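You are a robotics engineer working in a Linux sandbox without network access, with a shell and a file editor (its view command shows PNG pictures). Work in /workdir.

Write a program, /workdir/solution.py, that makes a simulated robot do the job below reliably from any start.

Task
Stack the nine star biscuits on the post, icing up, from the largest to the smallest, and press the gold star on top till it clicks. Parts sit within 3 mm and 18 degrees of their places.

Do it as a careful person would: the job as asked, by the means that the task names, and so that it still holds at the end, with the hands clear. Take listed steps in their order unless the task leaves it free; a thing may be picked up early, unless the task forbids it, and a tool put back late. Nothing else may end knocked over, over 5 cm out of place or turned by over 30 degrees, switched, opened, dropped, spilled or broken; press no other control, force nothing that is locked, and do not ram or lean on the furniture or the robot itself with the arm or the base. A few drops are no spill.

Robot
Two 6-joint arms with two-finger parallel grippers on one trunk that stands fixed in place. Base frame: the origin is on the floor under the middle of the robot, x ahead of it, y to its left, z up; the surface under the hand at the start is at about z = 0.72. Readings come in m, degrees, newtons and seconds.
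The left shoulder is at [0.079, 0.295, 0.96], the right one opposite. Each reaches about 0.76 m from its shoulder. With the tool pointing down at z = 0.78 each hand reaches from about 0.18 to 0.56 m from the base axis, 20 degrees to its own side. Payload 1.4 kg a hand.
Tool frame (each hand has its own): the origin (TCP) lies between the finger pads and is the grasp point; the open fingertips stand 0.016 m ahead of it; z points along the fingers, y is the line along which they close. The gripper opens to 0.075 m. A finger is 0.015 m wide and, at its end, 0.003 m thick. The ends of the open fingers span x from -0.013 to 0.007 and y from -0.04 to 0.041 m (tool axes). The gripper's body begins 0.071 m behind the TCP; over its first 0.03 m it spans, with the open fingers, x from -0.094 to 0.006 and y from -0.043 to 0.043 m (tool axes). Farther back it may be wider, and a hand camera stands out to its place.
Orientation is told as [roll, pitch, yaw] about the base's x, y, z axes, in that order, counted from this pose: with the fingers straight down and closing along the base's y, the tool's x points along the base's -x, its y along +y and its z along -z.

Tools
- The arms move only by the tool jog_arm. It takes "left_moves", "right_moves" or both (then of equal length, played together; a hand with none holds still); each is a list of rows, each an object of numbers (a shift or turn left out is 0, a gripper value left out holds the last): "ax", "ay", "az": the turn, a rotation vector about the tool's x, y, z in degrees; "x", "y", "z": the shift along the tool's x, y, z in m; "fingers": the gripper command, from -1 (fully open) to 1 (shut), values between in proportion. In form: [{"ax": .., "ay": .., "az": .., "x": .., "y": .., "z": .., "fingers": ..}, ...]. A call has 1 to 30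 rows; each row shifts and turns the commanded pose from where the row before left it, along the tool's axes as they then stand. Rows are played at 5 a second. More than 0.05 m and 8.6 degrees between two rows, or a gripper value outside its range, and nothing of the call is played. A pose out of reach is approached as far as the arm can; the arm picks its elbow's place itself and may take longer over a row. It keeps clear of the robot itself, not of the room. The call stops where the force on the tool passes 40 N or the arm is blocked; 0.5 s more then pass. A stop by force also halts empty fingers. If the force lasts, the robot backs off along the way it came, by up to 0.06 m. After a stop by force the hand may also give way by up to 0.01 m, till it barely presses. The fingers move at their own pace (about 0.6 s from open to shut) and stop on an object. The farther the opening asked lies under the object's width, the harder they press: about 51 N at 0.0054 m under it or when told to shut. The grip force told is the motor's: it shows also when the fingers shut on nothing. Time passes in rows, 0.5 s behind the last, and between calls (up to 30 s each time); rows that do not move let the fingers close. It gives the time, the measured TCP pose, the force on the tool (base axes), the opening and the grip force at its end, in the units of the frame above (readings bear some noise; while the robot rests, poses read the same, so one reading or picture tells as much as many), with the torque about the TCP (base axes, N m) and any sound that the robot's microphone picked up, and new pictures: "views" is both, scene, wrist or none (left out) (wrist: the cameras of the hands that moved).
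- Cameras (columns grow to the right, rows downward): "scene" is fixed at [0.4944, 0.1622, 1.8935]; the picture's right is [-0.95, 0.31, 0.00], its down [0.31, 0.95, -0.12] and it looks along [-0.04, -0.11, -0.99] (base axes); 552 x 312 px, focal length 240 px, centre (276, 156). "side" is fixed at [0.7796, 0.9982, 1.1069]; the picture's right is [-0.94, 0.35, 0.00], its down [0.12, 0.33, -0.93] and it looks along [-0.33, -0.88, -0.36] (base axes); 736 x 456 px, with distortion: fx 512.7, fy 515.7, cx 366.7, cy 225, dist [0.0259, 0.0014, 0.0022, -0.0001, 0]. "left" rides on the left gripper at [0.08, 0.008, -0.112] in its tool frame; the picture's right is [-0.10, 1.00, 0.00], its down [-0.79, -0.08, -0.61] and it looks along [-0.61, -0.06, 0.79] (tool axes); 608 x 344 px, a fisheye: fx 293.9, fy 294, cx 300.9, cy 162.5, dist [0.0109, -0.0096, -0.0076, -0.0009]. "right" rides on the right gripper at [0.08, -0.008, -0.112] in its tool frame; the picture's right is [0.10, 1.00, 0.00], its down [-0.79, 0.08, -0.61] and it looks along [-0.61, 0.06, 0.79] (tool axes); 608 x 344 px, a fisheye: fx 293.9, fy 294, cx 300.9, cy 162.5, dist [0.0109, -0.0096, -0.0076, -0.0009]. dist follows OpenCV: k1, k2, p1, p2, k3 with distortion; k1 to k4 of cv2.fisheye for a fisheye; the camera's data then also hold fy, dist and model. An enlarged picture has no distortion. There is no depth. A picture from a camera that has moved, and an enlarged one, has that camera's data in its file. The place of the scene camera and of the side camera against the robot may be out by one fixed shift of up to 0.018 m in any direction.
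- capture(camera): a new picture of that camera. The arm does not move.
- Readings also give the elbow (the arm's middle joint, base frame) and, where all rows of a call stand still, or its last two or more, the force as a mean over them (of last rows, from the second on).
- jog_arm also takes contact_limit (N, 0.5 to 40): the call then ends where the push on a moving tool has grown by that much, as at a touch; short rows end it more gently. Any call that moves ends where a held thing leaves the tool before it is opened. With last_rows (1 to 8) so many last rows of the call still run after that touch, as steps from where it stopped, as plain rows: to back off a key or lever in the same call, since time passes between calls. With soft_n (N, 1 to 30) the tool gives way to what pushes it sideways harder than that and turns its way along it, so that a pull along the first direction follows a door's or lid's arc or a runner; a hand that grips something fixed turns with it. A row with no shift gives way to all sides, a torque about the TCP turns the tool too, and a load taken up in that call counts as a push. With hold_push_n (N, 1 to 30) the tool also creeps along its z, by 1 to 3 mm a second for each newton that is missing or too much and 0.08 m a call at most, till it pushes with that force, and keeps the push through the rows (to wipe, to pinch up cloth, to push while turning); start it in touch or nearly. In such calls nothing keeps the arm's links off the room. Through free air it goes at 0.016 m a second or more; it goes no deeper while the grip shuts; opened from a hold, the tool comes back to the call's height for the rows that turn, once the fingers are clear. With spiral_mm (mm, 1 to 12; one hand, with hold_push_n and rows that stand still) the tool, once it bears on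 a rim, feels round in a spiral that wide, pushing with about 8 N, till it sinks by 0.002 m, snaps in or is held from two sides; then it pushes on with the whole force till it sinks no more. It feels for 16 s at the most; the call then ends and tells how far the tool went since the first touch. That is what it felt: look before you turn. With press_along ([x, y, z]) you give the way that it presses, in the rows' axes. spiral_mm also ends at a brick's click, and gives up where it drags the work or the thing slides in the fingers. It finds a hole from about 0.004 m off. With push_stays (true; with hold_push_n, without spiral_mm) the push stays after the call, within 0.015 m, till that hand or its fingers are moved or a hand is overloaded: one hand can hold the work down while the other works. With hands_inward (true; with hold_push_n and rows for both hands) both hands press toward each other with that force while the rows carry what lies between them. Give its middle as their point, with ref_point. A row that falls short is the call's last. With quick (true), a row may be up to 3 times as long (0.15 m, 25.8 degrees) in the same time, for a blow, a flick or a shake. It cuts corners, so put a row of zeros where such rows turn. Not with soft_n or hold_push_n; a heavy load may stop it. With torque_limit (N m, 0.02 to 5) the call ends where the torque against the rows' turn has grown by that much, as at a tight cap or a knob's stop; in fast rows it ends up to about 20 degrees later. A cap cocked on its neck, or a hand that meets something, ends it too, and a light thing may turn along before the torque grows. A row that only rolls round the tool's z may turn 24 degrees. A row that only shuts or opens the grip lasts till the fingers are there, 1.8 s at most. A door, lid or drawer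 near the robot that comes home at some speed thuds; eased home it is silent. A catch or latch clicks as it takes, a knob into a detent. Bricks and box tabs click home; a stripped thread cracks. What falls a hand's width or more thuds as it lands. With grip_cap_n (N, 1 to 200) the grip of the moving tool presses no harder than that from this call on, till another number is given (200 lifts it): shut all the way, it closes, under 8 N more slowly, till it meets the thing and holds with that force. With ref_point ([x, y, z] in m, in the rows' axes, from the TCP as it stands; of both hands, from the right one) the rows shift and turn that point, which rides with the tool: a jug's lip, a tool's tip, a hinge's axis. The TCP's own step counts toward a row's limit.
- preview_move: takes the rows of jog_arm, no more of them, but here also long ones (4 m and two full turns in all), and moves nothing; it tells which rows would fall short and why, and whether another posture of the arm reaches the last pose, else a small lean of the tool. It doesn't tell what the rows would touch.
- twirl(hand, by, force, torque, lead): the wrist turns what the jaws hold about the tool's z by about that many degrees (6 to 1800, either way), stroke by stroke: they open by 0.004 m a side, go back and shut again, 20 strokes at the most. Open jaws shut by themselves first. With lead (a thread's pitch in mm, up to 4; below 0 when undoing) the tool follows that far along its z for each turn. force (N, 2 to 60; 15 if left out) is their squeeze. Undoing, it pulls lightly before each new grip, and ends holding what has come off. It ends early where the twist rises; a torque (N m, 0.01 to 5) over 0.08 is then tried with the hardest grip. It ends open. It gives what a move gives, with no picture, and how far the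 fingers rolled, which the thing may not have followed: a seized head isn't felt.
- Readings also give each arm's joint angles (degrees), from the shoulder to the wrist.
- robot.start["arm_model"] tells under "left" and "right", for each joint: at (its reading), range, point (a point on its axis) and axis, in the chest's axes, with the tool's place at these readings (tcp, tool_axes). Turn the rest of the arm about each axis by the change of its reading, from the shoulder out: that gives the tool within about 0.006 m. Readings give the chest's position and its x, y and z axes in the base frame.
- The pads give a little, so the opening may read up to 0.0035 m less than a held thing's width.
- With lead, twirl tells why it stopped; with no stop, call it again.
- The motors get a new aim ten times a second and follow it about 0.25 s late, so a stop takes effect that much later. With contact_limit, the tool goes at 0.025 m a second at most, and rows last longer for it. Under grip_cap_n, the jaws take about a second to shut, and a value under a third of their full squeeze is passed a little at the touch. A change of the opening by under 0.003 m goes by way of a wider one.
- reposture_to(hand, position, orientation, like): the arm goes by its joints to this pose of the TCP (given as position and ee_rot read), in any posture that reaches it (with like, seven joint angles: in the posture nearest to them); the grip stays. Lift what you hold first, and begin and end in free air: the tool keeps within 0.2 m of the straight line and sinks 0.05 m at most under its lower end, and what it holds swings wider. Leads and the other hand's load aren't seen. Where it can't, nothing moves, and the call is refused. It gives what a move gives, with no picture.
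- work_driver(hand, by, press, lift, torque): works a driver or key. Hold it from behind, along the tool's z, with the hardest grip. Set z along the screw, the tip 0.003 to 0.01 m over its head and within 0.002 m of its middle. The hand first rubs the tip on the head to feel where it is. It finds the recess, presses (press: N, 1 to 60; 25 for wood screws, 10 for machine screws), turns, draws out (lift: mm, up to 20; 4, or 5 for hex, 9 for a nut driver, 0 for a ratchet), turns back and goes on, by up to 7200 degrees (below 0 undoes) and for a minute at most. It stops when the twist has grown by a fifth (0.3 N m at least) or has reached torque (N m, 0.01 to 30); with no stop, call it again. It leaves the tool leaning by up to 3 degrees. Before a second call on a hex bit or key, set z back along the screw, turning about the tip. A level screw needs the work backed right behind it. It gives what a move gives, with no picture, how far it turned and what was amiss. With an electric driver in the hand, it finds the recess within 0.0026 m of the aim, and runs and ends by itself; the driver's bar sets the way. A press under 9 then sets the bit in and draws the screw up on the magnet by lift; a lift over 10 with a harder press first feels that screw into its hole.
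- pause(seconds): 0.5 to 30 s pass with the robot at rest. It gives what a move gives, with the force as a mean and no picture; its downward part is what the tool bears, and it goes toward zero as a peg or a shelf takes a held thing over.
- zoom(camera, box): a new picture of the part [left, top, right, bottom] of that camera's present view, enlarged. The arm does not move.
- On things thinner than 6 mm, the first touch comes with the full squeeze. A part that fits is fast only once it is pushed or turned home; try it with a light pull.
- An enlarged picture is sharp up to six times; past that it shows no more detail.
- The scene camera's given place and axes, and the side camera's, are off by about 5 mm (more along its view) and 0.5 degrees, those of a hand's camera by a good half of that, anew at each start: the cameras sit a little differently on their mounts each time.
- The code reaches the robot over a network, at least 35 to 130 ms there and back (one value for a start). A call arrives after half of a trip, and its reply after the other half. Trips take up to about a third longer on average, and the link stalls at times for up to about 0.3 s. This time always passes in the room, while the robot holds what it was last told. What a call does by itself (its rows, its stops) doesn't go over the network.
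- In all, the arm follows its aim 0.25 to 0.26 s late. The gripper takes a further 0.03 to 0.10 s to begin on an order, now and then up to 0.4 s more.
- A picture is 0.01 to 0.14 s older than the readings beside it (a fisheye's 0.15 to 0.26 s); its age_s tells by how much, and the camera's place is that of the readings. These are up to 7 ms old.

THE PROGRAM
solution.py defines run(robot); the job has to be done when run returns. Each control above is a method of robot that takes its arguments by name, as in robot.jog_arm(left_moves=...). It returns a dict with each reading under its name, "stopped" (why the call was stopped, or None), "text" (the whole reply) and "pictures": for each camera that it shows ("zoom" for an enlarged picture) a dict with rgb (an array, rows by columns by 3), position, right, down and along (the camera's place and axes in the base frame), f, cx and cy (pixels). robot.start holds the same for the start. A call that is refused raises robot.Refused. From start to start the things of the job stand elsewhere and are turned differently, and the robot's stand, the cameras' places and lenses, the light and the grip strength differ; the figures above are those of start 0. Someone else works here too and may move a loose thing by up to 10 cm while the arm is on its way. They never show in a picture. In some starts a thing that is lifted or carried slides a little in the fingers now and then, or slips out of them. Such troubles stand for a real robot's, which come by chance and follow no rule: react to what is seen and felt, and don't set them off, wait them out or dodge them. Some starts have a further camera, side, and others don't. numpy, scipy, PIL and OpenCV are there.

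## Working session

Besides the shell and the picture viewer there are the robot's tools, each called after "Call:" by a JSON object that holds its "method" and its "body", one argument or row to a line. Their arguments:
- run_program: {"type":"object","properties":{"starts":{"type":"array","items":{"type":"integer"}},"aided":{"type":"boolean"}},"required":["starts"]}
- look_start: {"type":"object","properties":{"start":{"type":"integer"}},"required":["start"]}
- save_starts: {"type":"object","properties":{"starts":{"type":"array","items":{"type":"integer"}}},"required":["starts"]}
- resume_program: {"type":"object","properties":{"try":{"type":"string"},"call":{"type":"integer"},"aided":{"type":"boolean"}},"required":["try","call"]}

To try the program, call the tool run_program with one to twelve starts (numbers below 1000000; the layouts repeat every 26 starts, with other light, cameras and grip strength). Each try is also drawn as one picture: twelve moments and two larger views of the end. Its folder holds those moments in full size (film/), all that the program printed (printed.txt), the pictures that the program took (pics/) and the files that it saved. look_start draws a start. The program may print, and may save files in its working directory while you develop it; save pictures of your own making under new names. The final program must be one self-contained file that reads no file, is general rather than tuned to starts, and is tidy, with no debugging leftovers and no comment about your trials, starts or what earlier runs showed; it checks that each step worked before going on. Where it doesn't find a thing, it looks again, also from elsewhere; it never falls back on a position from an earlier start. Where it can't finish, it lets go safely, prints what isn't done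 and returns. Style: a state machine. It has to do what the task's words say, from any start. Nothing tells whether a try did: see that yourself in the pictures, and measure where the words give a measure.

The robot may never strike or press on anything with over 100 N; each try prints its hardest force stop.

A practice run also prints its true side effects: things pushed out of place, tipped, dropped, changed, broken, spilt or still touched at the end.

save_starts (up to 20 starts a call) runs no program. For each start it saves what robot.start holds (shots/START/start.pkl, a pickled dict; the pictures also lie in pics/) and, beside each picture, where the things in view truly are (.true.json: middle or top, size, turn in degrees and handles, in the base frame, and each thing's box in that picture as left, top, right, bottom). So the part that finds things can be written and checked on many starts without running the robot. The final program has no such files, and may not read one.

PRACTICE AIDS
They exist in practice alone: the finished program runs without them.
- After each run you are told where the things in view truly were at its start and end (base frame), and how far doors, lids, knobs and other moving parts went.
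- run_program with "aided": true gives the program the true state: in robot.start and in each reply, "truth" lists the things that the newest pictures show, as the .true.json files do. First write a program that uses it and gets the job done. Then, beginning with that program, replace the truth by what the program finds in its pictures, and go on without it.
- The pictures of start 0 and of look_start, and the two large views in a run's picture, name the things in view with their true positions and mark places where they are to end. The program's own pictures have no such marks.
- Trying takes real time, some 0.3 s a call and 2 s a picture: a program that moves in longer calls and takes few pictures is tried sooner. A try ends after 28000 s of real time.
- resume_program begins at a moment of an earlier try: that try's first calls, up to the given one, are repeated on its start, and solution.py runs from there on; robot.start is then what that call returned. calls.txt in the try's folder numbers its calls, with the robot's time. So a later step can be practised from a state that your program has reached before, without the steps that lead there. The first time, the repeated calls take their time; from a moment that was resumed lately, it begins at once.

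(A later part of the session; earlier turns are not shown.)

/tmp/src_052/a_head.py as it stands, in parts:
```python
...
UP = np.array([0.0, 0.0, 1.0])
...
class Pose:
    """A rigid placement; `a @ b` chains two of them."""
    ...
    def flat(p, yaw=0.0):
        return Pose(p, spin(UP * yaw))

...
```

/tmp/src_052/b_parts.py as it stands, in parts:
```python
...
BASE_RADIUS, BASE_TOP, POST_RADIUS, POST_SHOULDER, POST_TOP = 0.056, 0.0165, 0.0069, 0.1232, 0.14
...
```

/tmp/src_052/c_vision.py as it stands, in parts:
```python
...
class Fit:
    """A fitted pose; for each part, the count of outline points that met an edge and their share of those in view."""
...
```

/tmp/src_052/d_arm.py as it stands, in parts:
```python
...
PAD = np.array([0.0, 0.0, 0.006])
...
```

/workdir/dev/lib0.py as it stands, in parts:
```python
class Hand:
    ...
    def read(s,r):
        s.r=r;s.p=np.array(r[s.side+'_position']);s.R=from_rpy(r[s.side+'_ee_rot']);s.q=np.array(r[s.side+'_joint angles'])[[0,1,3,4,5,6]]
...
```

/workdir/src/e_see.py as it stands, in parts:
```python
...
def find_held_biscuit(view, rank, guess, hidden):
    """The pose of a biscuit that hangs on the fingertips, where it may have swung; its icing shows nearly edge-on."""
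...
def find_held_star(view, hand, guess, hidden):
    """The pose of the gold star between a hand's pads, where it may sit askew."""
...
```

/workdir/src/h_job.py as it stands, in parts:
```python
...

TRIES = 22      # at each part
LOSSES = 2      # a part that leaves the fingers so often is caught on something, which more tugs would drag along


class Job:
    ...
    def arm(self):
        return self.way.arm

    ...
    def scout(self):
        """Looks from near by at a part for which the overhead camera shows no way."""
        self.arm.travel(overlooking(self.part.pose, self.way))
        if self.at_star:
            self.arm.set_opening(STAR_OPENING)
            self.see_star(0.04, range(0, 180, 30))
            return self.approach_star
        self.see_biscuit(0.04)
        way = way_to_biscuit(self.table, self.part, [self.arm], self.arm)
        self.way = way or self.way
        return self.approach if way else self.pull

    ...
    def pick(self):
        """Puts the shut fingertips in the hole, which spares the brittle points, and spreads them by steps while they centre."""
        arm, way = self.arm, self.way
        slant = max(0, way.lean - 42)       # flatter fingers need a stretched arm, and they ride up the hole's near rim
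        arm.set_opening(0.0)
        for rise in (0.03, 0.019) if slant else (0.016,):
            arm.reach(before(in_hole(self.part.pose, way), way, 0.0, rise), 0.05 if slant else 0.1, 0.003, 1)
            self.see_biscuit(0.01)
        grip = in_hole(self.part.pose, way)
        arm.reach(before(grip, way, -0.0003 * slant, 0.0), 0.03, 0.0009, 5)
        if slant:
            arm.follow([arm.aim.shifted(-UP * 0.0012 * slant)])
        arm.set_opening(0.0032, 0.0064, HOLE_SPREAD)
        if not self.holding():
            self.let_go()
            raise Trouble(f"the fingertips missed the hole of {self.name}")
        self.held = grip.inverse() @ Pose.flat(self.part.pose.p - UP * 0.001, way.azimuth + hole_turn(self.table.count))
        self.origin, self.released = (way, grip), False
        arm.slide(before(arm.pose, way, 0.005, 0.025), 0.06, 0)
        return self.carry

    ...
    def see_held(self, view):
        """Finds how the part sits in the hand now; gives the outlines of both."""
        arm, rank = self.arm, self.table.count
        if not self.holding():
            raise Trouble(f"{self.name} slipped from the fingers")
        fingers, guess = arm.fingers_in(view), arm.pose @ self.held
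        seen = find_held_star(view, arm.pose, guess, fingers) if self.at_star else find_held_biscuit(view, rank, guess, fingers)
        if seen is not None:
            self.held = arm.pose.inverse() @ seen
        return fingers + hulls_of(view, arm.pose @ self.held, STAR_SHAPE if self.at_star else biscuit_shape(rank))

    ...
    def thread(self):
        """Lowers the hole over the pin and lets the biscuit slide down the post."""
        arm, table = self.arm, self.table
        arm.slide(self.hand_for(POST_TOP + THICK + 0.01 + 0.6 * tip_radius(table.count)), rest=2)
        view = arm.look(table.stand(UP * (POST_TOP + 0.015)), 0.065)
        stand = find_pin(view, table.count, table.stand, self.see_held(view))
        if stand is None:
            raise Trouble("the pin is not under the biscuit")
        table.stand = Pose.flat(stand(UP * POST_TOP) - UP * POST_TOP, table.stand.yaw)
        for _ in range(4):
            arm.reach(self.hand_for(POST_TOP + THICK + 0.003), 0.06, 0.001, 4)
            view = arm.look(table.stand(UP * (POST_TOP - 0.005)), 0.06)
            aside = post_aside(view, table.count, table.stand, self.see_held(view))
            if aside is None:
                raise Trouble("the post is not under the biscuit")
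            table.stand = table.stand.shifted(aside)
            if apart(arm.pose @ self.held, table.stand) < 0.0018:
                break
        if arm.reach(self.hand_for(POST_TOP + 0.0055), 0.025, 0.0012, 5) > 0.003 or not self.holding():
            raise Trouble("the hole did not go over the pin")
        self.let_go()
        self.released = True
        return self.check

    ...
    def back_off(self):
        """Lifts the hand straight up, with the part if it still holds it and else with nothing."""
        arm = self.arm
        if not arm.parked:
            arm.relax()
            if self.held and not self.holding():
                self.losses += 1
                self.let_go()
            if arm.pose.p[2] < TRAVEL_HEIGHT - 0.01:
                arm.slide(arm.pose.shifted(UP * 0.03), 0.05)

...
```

```bash
cd /workdir && cat src/e_see.py
```

```text
# ---------------------------------------------------------------- finding the parts

COARSE, FINE = (24, 16, 10, 6, 4, 3), (10, 6, 4, 3)
LOOSE = (0.02, 0.02, 0.02, 6, 6, 10)
SIXTHS = range(-30, 30, 6)
RISES = (0.0, 0.012, -0.012, 0.024, 0.034, -0.024)
WORK_AREA = np.array([(0.15, -0.67), (0.88, 0.67)])


def icing_part(view, rank, place=Pose()):
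    return flat_outline([(place(start), place(end)) for start, end in icing_edges(rank)]), view.colours.green, 0.3


def best_of(fits):
    return max(fits, key=lambda result: result.shares[0] * min(result.points[0], 150))


def find_biscuit(view, rank, guess, reach, hidden):
    """The pose of the biscuit of a rank, icing up, within a reach of a guess; None if it isn't there."""
    parts = [icing_part(view, rank)]
    found = fit(view, parts, guess, LOOSE, COARSE, hidden)
    for rise in RISES:
        if not found.holds(0.88, 150):
            start = scan(view, view.colours.green, icing_star(rank), guess.shifted(UP * rise), reach, SIXTHS, hidden)
            found = best_of([found, fit(view, parts, start, LOOSE, COARSE, hidden)])
    near = length(found.pose.p - guess.p) < 1.5 * reach + 0.015
    return found.pose if near and found.holds(0.7, 100) else None


def find_held_biscuit(view, rank, guess, hidden):
    """The pose of a biscuit that hangs on the fingertips, where it may have swung; its icing shows nearly edge-on."""
    parts, found = [icing_part(view, rank)], Fit(guess)
    for swing in (0, -10, 10, -20, 20):
        if not found.holds(0.62, 110):
            start = Pose(guess.p, spin(swing * view.pose.rot[:, 0]) @ guess.rot)
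            found = best_of([found, fit(view, parts, start, (0.0005, 0.0005, 0.0005, 8, 8, 8), COARSE, hidden)])
    return found.pose if found.holds(0.48, 100) else None


def rank_of(view, rank, pose, hidden):
    """A rank, or its neighbour if that suits a biscuit clearly better: all holes are of one size and turned by turns."""
    def share(other):
        start = Pose(view.pose.p + (pose.p - view.pose.p) * tip_radius(other) / tip_radius(rank), pose.rot)
        return fit(view, [icing_part(view, other)], start, LOOSE, FINE, hidden).shares[0] + 0.08 * (other == rank)
    return max(range(max(rank - 1, 0), min(rank + 2, COUNT)), key=share)


def fit_stand(view, count, guess, reach, hidden):
    """Fits the top of so many biscuits, whose hole gives the yaw, and the post unless they cover it."""
    top = Pose(UP * stack_top(count)) if count == 0 else seat(count - 1)
    post = (silhouette(post_shape(top.p[2]), 200), view.colours.baked, 2.0)
    if count == 0:
        main, polygon, turns = (silhouette(BASE_SHAPE), view.colours.red, 0.3), ring(BASE_RADIUS, 0.0, 48), [0]
    else:
        main, polygon, turns = icing_part(view, count - 1, top), icing_star(count - 1), SIXTHS

    def fit_from(start):
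        sway = (*LOOSE[:5], 10 if count else 0.01)
        rough = fit(view, [main], start, sway, COARSE, hidden)
        return fit(view, [main] + [post] * (count < COUNT), rough.pose, sway, (16, *FINE), hidden, start)

    found = fit_from(guess)
    for rise in RISES:
        if not found.holds(0.8, 150):
            start = scan(view, main[1], polygon, (guess @ top).shifted(UP * rise), reach, turns, hidden)
            found = best_of([found, fit_from(start @ top.inverse())])
    return found if found.holds(0.6, 100) and (count == COUNT or found.shares[1] > 0.25) else None


def find_stand(view, count, guess, reach, hidden):
    found = fit_stand(view, count, guess, reach, hidden)
    return found and found.pose


def find_pin(view, count, stand, hidden):
    """Corrects a good guess of the stand from the top of the post, which tells little of its distance."""
    top = Pose(UP * POST_TOP)
    pieces = [top.inverse()(piece) for piece in post_shape(max(stack_top(count) + 0.003, 0.09))]
    parts = [(silhouette(pieces, 300), view.colours.baked, 2.0)]
    guess = stand @ top
    shifts = [(aside, 0.0) for aside in (0.0, -0.006, 0.006, -0.012, 0.012)] + [(0.0, 0.004), (0.0, -0.004)]
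    starts = [guess.shifted(view.pose.rot[:, :2] @ shift) for shift in shifts]
    fits = [fit(view, parts, start, (0.001, 0.001, 0.001, 0.5, 0.5, 10), COARSE, hidden) for start in starts]
    found = max(fits, key=lambda result: result.points[0] * result.shares[0])
    return found.pose @ top.inverse() if found.holds(0.55, 50) else None


def post_aside(view, count, stand, hidden):
    """How far the post's shaft shows to the side of where it is expected, as a shift; None if it doesn't show."""
    parts = [(silhouette(post_shape(max(stack_top(count) + 0.003, 0.07)), 300), view.colours.baked, 2.0)]
    side = np.cross(UP, heading(azimuth_of(stand.p - view.pose.p)))
    fits = [fit(view, parts, stand.shifted(aside * side), (0.001, 0.001, 0.001, 0.05, 0.05, 10), COARSE, hidden)
            for aside in (0.0, -0.004, 0.004)]
    found = max(fits, key=lambda result: result.points[0])
    return side * (side @ (found.pose(UP * POST_TOP) - stand(UP * POST_TOP))) if found.holds(0.4, 20) else None


def post_yaw(view, stand, hidden):
    """The bare post's yaw, from its six-sided foot on the base."""
    foot = [np.vstack([ring(POST_RADIUS, BASE_TOP + z, 6) for z in (0.0, POST_SHOULDER - BASE_TOP)])]
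    parts = [(silhouette(foot, 1500), view.colours.baked, 0.3)]
    fits = [fit(view, parts, stand @ Pose.flat((0, 0, 0), turn), (0.001, 0.001, 0.001, 0.2, 0.2, 15), COARSE, hidden)
            for turn in range(0, 60, 15)]
    found = max(fits, key=lambda result: result.points[0])
    return found.pose.yaw if found.holds(0.5, 40) else None


def fit_star(view, start, turn_sway, hidden):
    return fit(view, [(silhouette(STAR_SHAPE), view.colours.gold, 0.4)], start, (*LOOSE[:3], 3, 3, turn_sway), COARSE, hidden)


def find_star(view, guess, reach, hidden, turns=(0,)):
    """The gold star's pose within a reach of a guess, turned by about one of the given angles."""
    guesses = [Pose(guess.p, spin(UP * turn) @ guess.rot) for turn in turns]
    starts = guesses + [sweep(view, view.colours.gold, STAR_SHAPE, guess, reach) for guess in guesses]
    found = best_of(fit_star(view, start, 20, hidden) for start in starts)
    return found.pose if found.holds(0.45, 60) else None


def find_held_star(view, hand, guess, hidden):
    """The pose of the gold star between a hand's pads, where it may sit askew."""
    found, pad = Fit(guess), hand(PAD)
    for askew in (0, -12, 12, -24, 24):
        if not found.holds(0.75, 60):
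            start = Pose(pad, spin(askew * hand.rot[:, 2])) @ guess.shifted(-pad)
            found = best_of([found, fit_star(view, start, 0.3, hidden)])
    return found.pose if found.holds(0.45, 60) else None


class Patch:
    """A patch of a picture taken as lying level at a height: its pose as a six-pointed star, its area,
    how golden it is and the rank, as a fraction, of the biscuit whose icing is this large."""

    def __init__(self, view, pixels, z):
        points = view.on_level(pixels, z)
        depths = (points - view.pose.p) @ view.pose.rot[:, 2]
        areas = depths ** 3 / (view.f ** 2 * abs(view.pose.p[2] - z))
        middle, self.area = np.average(points, axis=0, weights=areas), areas.sum()
        self.glow = float(np.percentile(view.colours.gold[tuple(pixels.astype(int).T[::-1])], 80))
        around = (points - middle)[:, :2] @ [1, 1j]
        sixfold = np.sum(areas * around ** 6 / (np.abs(around) ** 3 + 1e-12))
        self.pose = Pose.flat(middle, np.degrees(np.angle(sixfold)) / 6)
        self.rank = (0.05735 - np.sqrt((self.area + 0.0004) / 1.61)) / 0.004155


def work_area_in(view):
    columns, rows = np.meshgrid(*(np.arange(size) + 0.5 for size in view.size))
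    places = view.on_level(np.c_[columns.ravel(), rows.ravel()], TABLE + THICK)[:, :2]
    return np.all((places > WORK_AREA[0]) & (places < WORK_AREA[1]), axis=1).reshape(rows.shape)


def base_in(view, near=None):
    """Where the stand's red base shows, if it does: bare, or else between the biscuits' points near a known place."""
    red = ndimage.binary_opening(work_area_in(view) & (view.colours.red > 0) & (view.colours.red_ratio > 0.5))
    patches = [view.on_level(pixels, TABLE + BASE_TOP)[:, :2] for pixels in blobs(red, 12)]
    if near is not None:
        patches = [points for points in patches if length(points.mean(axis=0) - near.p[:2]) < 0.17]
    largest = max(patches, key=len, default=None)
    if largest is None:
        return None
    together = np.vstack([points for points in patches if length(points.mean(axis=0) - largest.mean(axis=0)) < 0.11])
    middle, radius = cv2.minEnclosingCircle(together.astype(np.float32))
    return Pose((*middle, TABLE)) if 0.6 < radius / BASE_RADIUS < 1.4 else None


def spots_in(view):
    """The patches of a small picture that may be biscuits or the gold star, the strongest in colour first."""
    spots = [(-view.colours.tinted[tuple(pixels.astype(int).T[::-1])].max(), index, Patch(view, pixels, TABLE + THICK))
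             for index, pixels in enumerate(blobs(work_area_in(view) & (view.colours.tinted > 0), 5))]
    return [patch for *_, patch in sorted(spots) if patch.area < 0.03]


def parts_in(view):
    """What lies wholly in a sharp picture: biscuits' icing, and gold or baked things without icing."""
    inside = work_area_in(view)
    green, red, gold = (inside & (field > 0) for field in (view.colours.green, view.colours.red, view.colours.gold))
    icings = [Patch(view, pixels, TABLE + THICK + 0.002) for pixels in blobs(green, 60) if view.contains(pixels, 2).all()]
    bare = [Patch(view, pixels, TABLE + THICK + 0.006) for pixels in blobs(ndimage.binary_closing(gold | green | red), 40)
            if view.contains(pixels, 2).all() and (green | red)[tuple(pixels.astype(int).T[::-1])].mean() < 0.1]
    return [patch for patch in icings if -1.5 < patch.rank < COUNT + 1], bare
```

```bash
cd /workdir && python3 - <<'E'
import re
p='src/h_job.py'; s=open(p).read()
s=s.replace("table.stand = Pose.flat(stand(UP * POST_TOP) - UP * POST_TOP, table.stand.yaw)","table.stand = Pose.flat(stand(UP * POST_TOP) - UP * POST_TOP, stand.yaw)")
s=s.replace("""TRIES = 22      # at each part
LOSSES = 2      # a part that leaves the fingers so often is caught on something, which more tugs would drag along
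""","""TRIES = 22      # at each part
FIRM_LEAN = 42  # flatter fingers need a stretched arm, and they ride up a hole's near rim
LOSSES = 2      # a part that leaves a firm grip so often is caught on something, which more tugs would drag along
""")
s=s.replace("slant = max(0, way.lean - 42)       # flatter fingers need a stretched arm, and they ride up the hole's near rim","slant = max(0, way.lean - FIRM_LEAN)")
s=s.replace("                self.losses += 1\n","                self.losses += self.origin[0].lean <= FIRM_LEAN\n")
s=s.replace("""        seen = find_held_star(view, arm.pose, guess, fingers) if self.at_star else find_held_biscuit(view, rank, guess, fingers)
""","""        if self.at_star:
            seen = find_held_star(view, arm.pose, guess, self.origin[0].roll, fingers)
        else:
            seen = find_held_biscuit(view, rank, guess, fingers)
""")
open(p,'w').write(s)
p='src/e_see.py'; s=open(p).read()
s=s.replace('''def find_held_star(view, hand, guess, hidden):
    """The pose of the gold star between a hand's pads, where it may sit askew."""
    found, pad = Fit(guess), hand(PAD)
    for askew in (0, -12, 12, -24, 24):
''','''def find_held_star(view, hand, guess, roll, hidden):
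    """The pose of the gold star between the pads, which may have turned it by a part of the roll that they took it with."""
    found, pad = Fit(guess), hand(PAD)
    for askew in {0.0: None, -0.4 * roll: None, -0.8 * roll: None}:
''')
open(p,'w').write(s)
E
cat src/g_grips.py; cat dev/wrap.py
```

```text
# ---------------------------------------------------------------- ways to take a part

HOLE_DEPTH, HOLE_SPREAD = 0.005, 0.0105
HOOK_DEPTH, EASY_REACH = 0.002, 0.675
STAR_OPENING = 0.045

# The hand comes along an azimuth and leans forward. For a far part it also rolls, which lifts its
# camera off the table, and stops short of the part's middle.
Way = namedtuple("Way", "arm azimuth lean roll short", defaults=(0.0, 0.0))


def in_hole(biscuit, way):
    """The hand with its shut fingertips in a biscuit's hole."""
    twice = np.radians(2 * way.lean)
    back, down = 0.0012 + HOLE_DEPTH * np.cos(twice), HOLE_DEPTH * np.sin(twice)
    return hand_pose(biscuit.p - back * heading(way.azimuth) - down * UP, way.azimuth, way.lean)


def hooked(biscuit, way):
    """The rolled hand with the lowest corner of its shut fingertips in a biscuit's hole."""
    pose = hand_pose(biscuit.p - way.short * heading(way.azimuth) - HOOK_DEPTH * UP, way.azimuth, way.lean, way.roll)
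    return pose.shifted(pose.rot[:, 1] * np.sign(pose.rot[2, 1]) * FINGERTIP_SPREAD)


def on_star(star, way):
    """The hand with its pads at the gold star's plate, clear of the socket."""
    rot = hand_pose(np.zeros(3), way.azimuth, way.lean, way.roll).rot
    along = heading(way.azimuth + wrap(star.yaw - way.azimuth, 180))
    return Pose(star.p + UP * (0.033 + 0.05 * way.short) - way.short * along - rot @ PAD, rot)


def between_pads(star, hand):
    """The gold star's pose in the tool's frame once the closing fingers have turned it flat."""
    star = hand.inverse() @ star
    across = np.array([0.0, np.sign(star.rot[1, 1]), 0.0])
    flat = Pose(PAD, aligning(star.rot[:, 1], across)) @ star.shifted(-PAD)
    return Pose(flat.p * (1, 0, 1), flat.rot)


def overlooking(part, way):
    return before(hand_pose(part.p, way.azimuth, way.lean), way, way.short, 0.075)


def before(pose, way, back=0.02, rise=0.05):
    """Where the hand stops to look before it goes on to a pose."""
    return pose.shifted(UP * rise - back * heading(way.azimuth))


def cheapest(offers, cost_of):
    """Of (cost, way) pairs, the way that costs least with a further cost added; None if none will do."""
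    least, best = np.inf, None
    for cost, way in sorted(offers, key=lambda offer: offer[0]):
        if cost < least and (cost := cost + cost_of(way)) < least:
            least, best = cost, way
    return best


def way_to_post(table, arm, lean):
    """The cost and the way of bringing a biscuit to the post along one of the post's corners."""
    stand = table.stand
    nearest = stand.yaw + 60 * np.floor((arm.bearing(stand) - stand.yaw) / 60)
    ways = [Way(arm, azimuth, lean) for azimuth in (nearest, nearest + 60)]
    costs = [table.cost(arm, [in_hole(Pose(stand(UP * (POST_TOP + z))), way) for z in (0.06, 0.025)], stand.p[2]) for way in ways]
    return min(costs), ways[int(np.argmin(costs))]


def way_to_pin(table, way):
    """The cost and the way of bringing the gold star, held as in a way, to the pin."""
    stand, offers = table.stand, []
    for aside in (0, -20, 20):
        turned = way._replace(azimuth=way.arm.bearing(stand) + aside)
        poses = [on_star(Pose.flat(stand(UP * z), turned.azimuth), turned) for z in (STAR_SEAT, POST_TOP + 0.02)]
        offers.append((table.cost(way.arm, poses, stand.p[2]) + abs(aside) / 40, turned))
    return min(offers, key=lambda offer: offer[0])


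def way_to_look(table, part, arms):
    """The best way to look at a part from above."""
    offers = [(((lean - 36) / 15) ** 2 + abs(aside) / 100 + 5 * back, Way(arm, arm.bearing(part.pose) + aside, lean, short=back))
              for arm, lean, aside, back in itertools.product(arms, (36, 46, 54), (0, -35, 35), (0.03, 0.06, 0.09))]
    return cheapest(offers, lambda way: table.cost(way.arm, [overlooking(part.pose, way)], TABLE))


def way_to_biscuit(table, part, arms, busy, azimuth=None):
    """The best way to take the next biscuit by its hole, along one of the hole's corners and rather near an azimuth."""
    biscuit, offers = part.pose, []
    corner = biscuit.yaw + hole_turn(table.count)
    for arm, lean in itertools.product(arms, (30, 36, 42, 48, 52)):
        if arm.distance(biscuit) < 0.72:
            fixed = way_to_post(table, arm, lean)[0] + ((lean - 41) / 10) ** 2 + 0.3 * (arm is not busy)
            nearest = arm.bearing(biscuit) + wrap(corner - arm.bearing(biscuit), 60)
            for askew, sixth in itertools.product((0, -10, 10, -20, 20), (0, -1, 1)):
                way = Way(arm, nearest + 60 * sixth + askew, lean)
                detour = azimuth is not None and abs(way.azimuth - azimuth) > 25
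                offers.append((fixed + (askew / (14 if lean < 50 else 9)) ** 2 + 2 * detour, way))
    return cheapest(offers, lambda way: table.cost(
        way.arm, [in_hole(biscuit, way), before(in_hole(biscuit, way), way)], biscuit.p[2] - THICK, part))


def way_to_hook(table, part, arm):
    """The best way to hook a far biscuit's hole: the steeper the finger's underside, the better it holds."""
    biscuit = part.pose
    choices = itertools.product(range(50, 67, 2), (-30, 30, -45, 45, -60, 60, -72, 72), (0.003, 0.005), (0, -15, 15))
    offers = [((lean + 17 * np.sin(np.radians(abs(roll)))) / 2 + 200 * short + abs(aside) / 30,
               Way(arm, arm.bearing(biscuit) + aside, lean, roll, short)) for lean, roll, short, aside in choices]

    def cost_of(way):
        hook = hooked(biscuit, way)
        poses = [hook, before(hook, way, 0.0, 0.025), before(hook, way, 0.03, 0.0)]
        return table.cost(arm, poses, biscuit.p[2] - THICK, part)
    return cheapest(offers, cost_of)


def pull_for(table, part, way, slant):
    """The shift that draws a hooked biscuit nearer, slanting to the side that has more room."""
    def room(shift):
        others = [patch.pose for patch in table.biscuits + table.bare if patch is not part] + [table.stand]
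        return min(0.12, *(apart(part.pose.shifted(shift), other) for other in others)) - 0.1 * way.arm.distance(part.pose.shifted(shift))
    distance = np.clip(way.arm.distance(part.pose) - EASY_REACH, 0.02, 0.035)
    return max((-distance * heading(way.azimuth + side * slant) for side in (1, -1)), key=room)


def way_to_star(table, part, arms, busy):
    """The best way to take the gold star by its flat sides; closing fingers turn it to suit them."""
    star, offers = part.pose, []
    for arm, lean in itertools.product(arms, (24, 32, 40, 48, 54, 58, 62, 66)):
        if arm.distance(star) < 0.78:
            fixed = way_to_pin(table, Way(arm, 0.0, lean))[0] + ((lean - 36) / 15) ** 2 + 0.3 * (arm is not busy)
            stretches = itertools.product((0, -30, 30, -45, 45), (0.0, 0.008, 0.014, 0.018, 0.022)) if lean > 50 else [(0, 0.0)]
            for (roll, short), aside in itertools.product(stretches, range(-30, 31, 10) if lean > 50 else range(-100, 101, 10)):
                way = Way(arm, arm.bearing(star) + aside, lean, roll, short)
                askew = np.degrees(np.arccos(min(1.0, abs(on_star(star, way).rot[:, 1] @ star.rot[:, 1]))))
                if askew < 65:
                    offers.append((fixed + (askew / 25) ** 2 + 200 * short + abs(roll) / 30, way))
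    return cheapest(offers, lambda way: table.cost(
        way.arm, [on_star(star, way), before(on_star(star, way), way, 0.03, 0.04)], star.p[2], part))


# ---- development only
_log=open('log.txt','w',buffering=1);_print=print
def print(*a,**k):
    _print(*a,**k,file=_log)
    if not (str(a[0]).startswith(('  ','>')) or str(a[0])[0].isdigit()) or str(a[0]).startswith('   !!'): _print(f'{_T[0]:.0f}s',*a)
import pickle,functools,time as _time
np.set_printoptions(precision=1,suppress=True,linewidth=220)
LOG=[];_fit=fit;_fits=[];_T=[0.0]
def fit(*a,**k):
    r=_fit(*a,**k);_fits.append((a[1],r));return r
def _wrapfind(name):
    f=globals()[name]
    def g(view,*a,**k):
        _fits.clear();r0=r=f(view,*a,**k)
        if isinstance(r,Fit): r=r.pose
        parts,best=max(_fits,key=lambda x:x[1].shares[0]*x[1].points[0]*len(x[0])) if _fits else ([],Fit(Pose()))
        n=len(LOG);im=view.rgb[...,::-1].copy()
        for o,*_ in parts:
            for u in view.project(best.pose(o(view,best.pose)[0])): cv2.circle(im,(int(u[0]),int(u[1])),0,(255,0,255),-1)
        cv2.putText(im,f'{n} {name} {np.round(best.shares,2).tolist()} {"ok" if r is not None else "NONE"}',(3,im.shape[0]-8),0,0.6,(0,255,255),2)
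        cv2.imwrite(f'ov_{n:03d}.jpg',im)
        enc=lambda x:('P',x.p,x.rot) if isinstance(x,Pose) else x
        LOG.append(dict(name=name,png=cv2.imencode('.png',view.rgb)[1],pose=enc(view.pose),f=view.f,centre=view.centre,a=[enc(x) for x in a],k=k,r=enc(r)))
        pickle.dump(LOG[-1],open(f'look_{n:03d}.pkl','wb'))
        guess=[x for x in a if isinstance(x,Pose)][-1]
        off=Pose(UP*POST_TOP) if name in('fit_stand','find_pin') else Pose()
        d=f'{((r@off).p-(guess@off).p)*1000} {turn_of(r.rot@guess.rot.T)}' if isinstance(r,Pose) else r*1000 if isinstance(r,np.ndarray) else r
        print(f'   [{n}] {"star" if "star" in name else name.split("_")[1]} {np.round(best.shares,2).tolist()} {int(best.points[0])} {d}')
        return r0
    globals()[name]=g
for _n in ('find_biscuit','find_held_biscuit','fit_stand','find_pin','post_yaw','post_aside','find_star','find_held_star'): _wrapfind(_n)
_note=Arm.note
def _n2(self,reply):
    _note(self,reply);_T[0]=reply.get('t',0);self.reply=reply
    if reply.get('heard') or reply.get('stopped'): print('   !!',reply.get('heard'),reply.get('stopped'))
Arm.note=_n2
_settle=Arm.reach
def _s2(self,goal,speed,within,tries,point=FINGERTIP):
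    n=len(MOVES);r=_settle(self,goal,speed,within,tries,point)
    if within<0.002: print('   settle',len(MOVES)-n-1,f'{r*1000:.1f}',(goal(point)-self.pose(point))*1000,f'{self.pose.angle_to(goal):.1f}')
    return r
Arm.reach=_s2
_cal=Arm.calibrate
def _c2(self):
    m=self.mount.p;r=_cal(self);print('   calibrate',self.side,r,(self.mount.p-m)*1000);return r
Arm.calibrate=_c2
def _wrapstate(name):
    f=getattr(Job,name)
    @functools.wraps(f)
    def g(self):
        if name not in('choose',): print(f'{_T[0]:.0f}s {name} k={self.table.count} {self.arm.side} az={self.way.azimuth:.0f} lean={self.way.lean} r{self.way.roll:.0f} s{self.way.short*1000:.0f} open={self.arm.opening*1000:.1f} calls={CALLS[0]}')
        r=f(self)
        if name=='survey': print('   stand',self.table.stand and self.table.stand.p*1000,'ranks',[float(round(p.rank,2)) for p in self.table.biscuits],'bare',[(round(p.area*1e6),round(p.glow,2),p.pose.p[:2].round(2).tolist()) for p in self.table.bare if p.area<0.007 and p.glow>0.2])
        return r
    setattr(Job,name,g)
for _n in [n for n in 'verify leave prepare scout crown admire relocate survey search inspect choose approach pull pick carry thread check free choose_star approach_star pick_star carry_star set_star press finish recover give_up put_back'.split() if hasattr(Job,n)]: _wrapstate(_n)
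CALLS=[0]
class Counted:
    def __init__(s,r): s._r=r;s.start=r.start;s.Refused=r.Refused
    def __getattr__(s,n):
        f=getattr(s._r,n)
        def g(**k):
            CALLS[0]+=1;return f(**k)
        return g
MOVES=[];_fo=Arm.follow
def _fo2(self,aims,rest=1):
    r=_fo(self,aims,rest);MOVES.append((self.side,_T[0],self.aim.p,self.aim.rot,self.reading.p,self.reading.rot,self.joints,self.reply[self.side+'_wrist_force'],rest,len(aims)));return r
Arm.follow=_fo2
def _trace(J,g):
    a=J.arm;print('     at',spin(-UP*J.way.azimuth)@(a.pose.p-g.p)*1000,'lag',spin(-UP*J.way.azimuth)@(a.aim.p-a.reading.p)*1000,'F',a.force,a.joints[1:4])
Job.trace=_trace
def run(robot):
    try: Job(Counted(robot)).run();print('end',_T[0],CALLS[0])
    finally: pickle.dump((MOVES,{k:v for k,v in robot.start.items() if k!='pictures'}),open('moves.pkl','wb'))
```

```bash
cd /workdir && python3 - <<'E'
p='src/h_job.py'; s=open(p).read()
s=s.replace("self.origin[0].roll","self.way.roll").replace("self.origin[0].lean","self.way.lean")
open(p,'w').write(s)
p='src/e_see.py'; s=open(p).read()
s=s.replace('''    for askew in {0.0: None, -0.4 * roll: None, -0.8 * roll: None}:
''','''    for askew in (0.0, -0.4 * roll, -0.8 * roll):
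''')
open(p,'w').write(s)
E
dev/build.sh dev/wrap.py; python3 -c "import ast;ast.parse(open('solution.py').read())"; wc -l solution.py
```

```text
1682 solution.py
```

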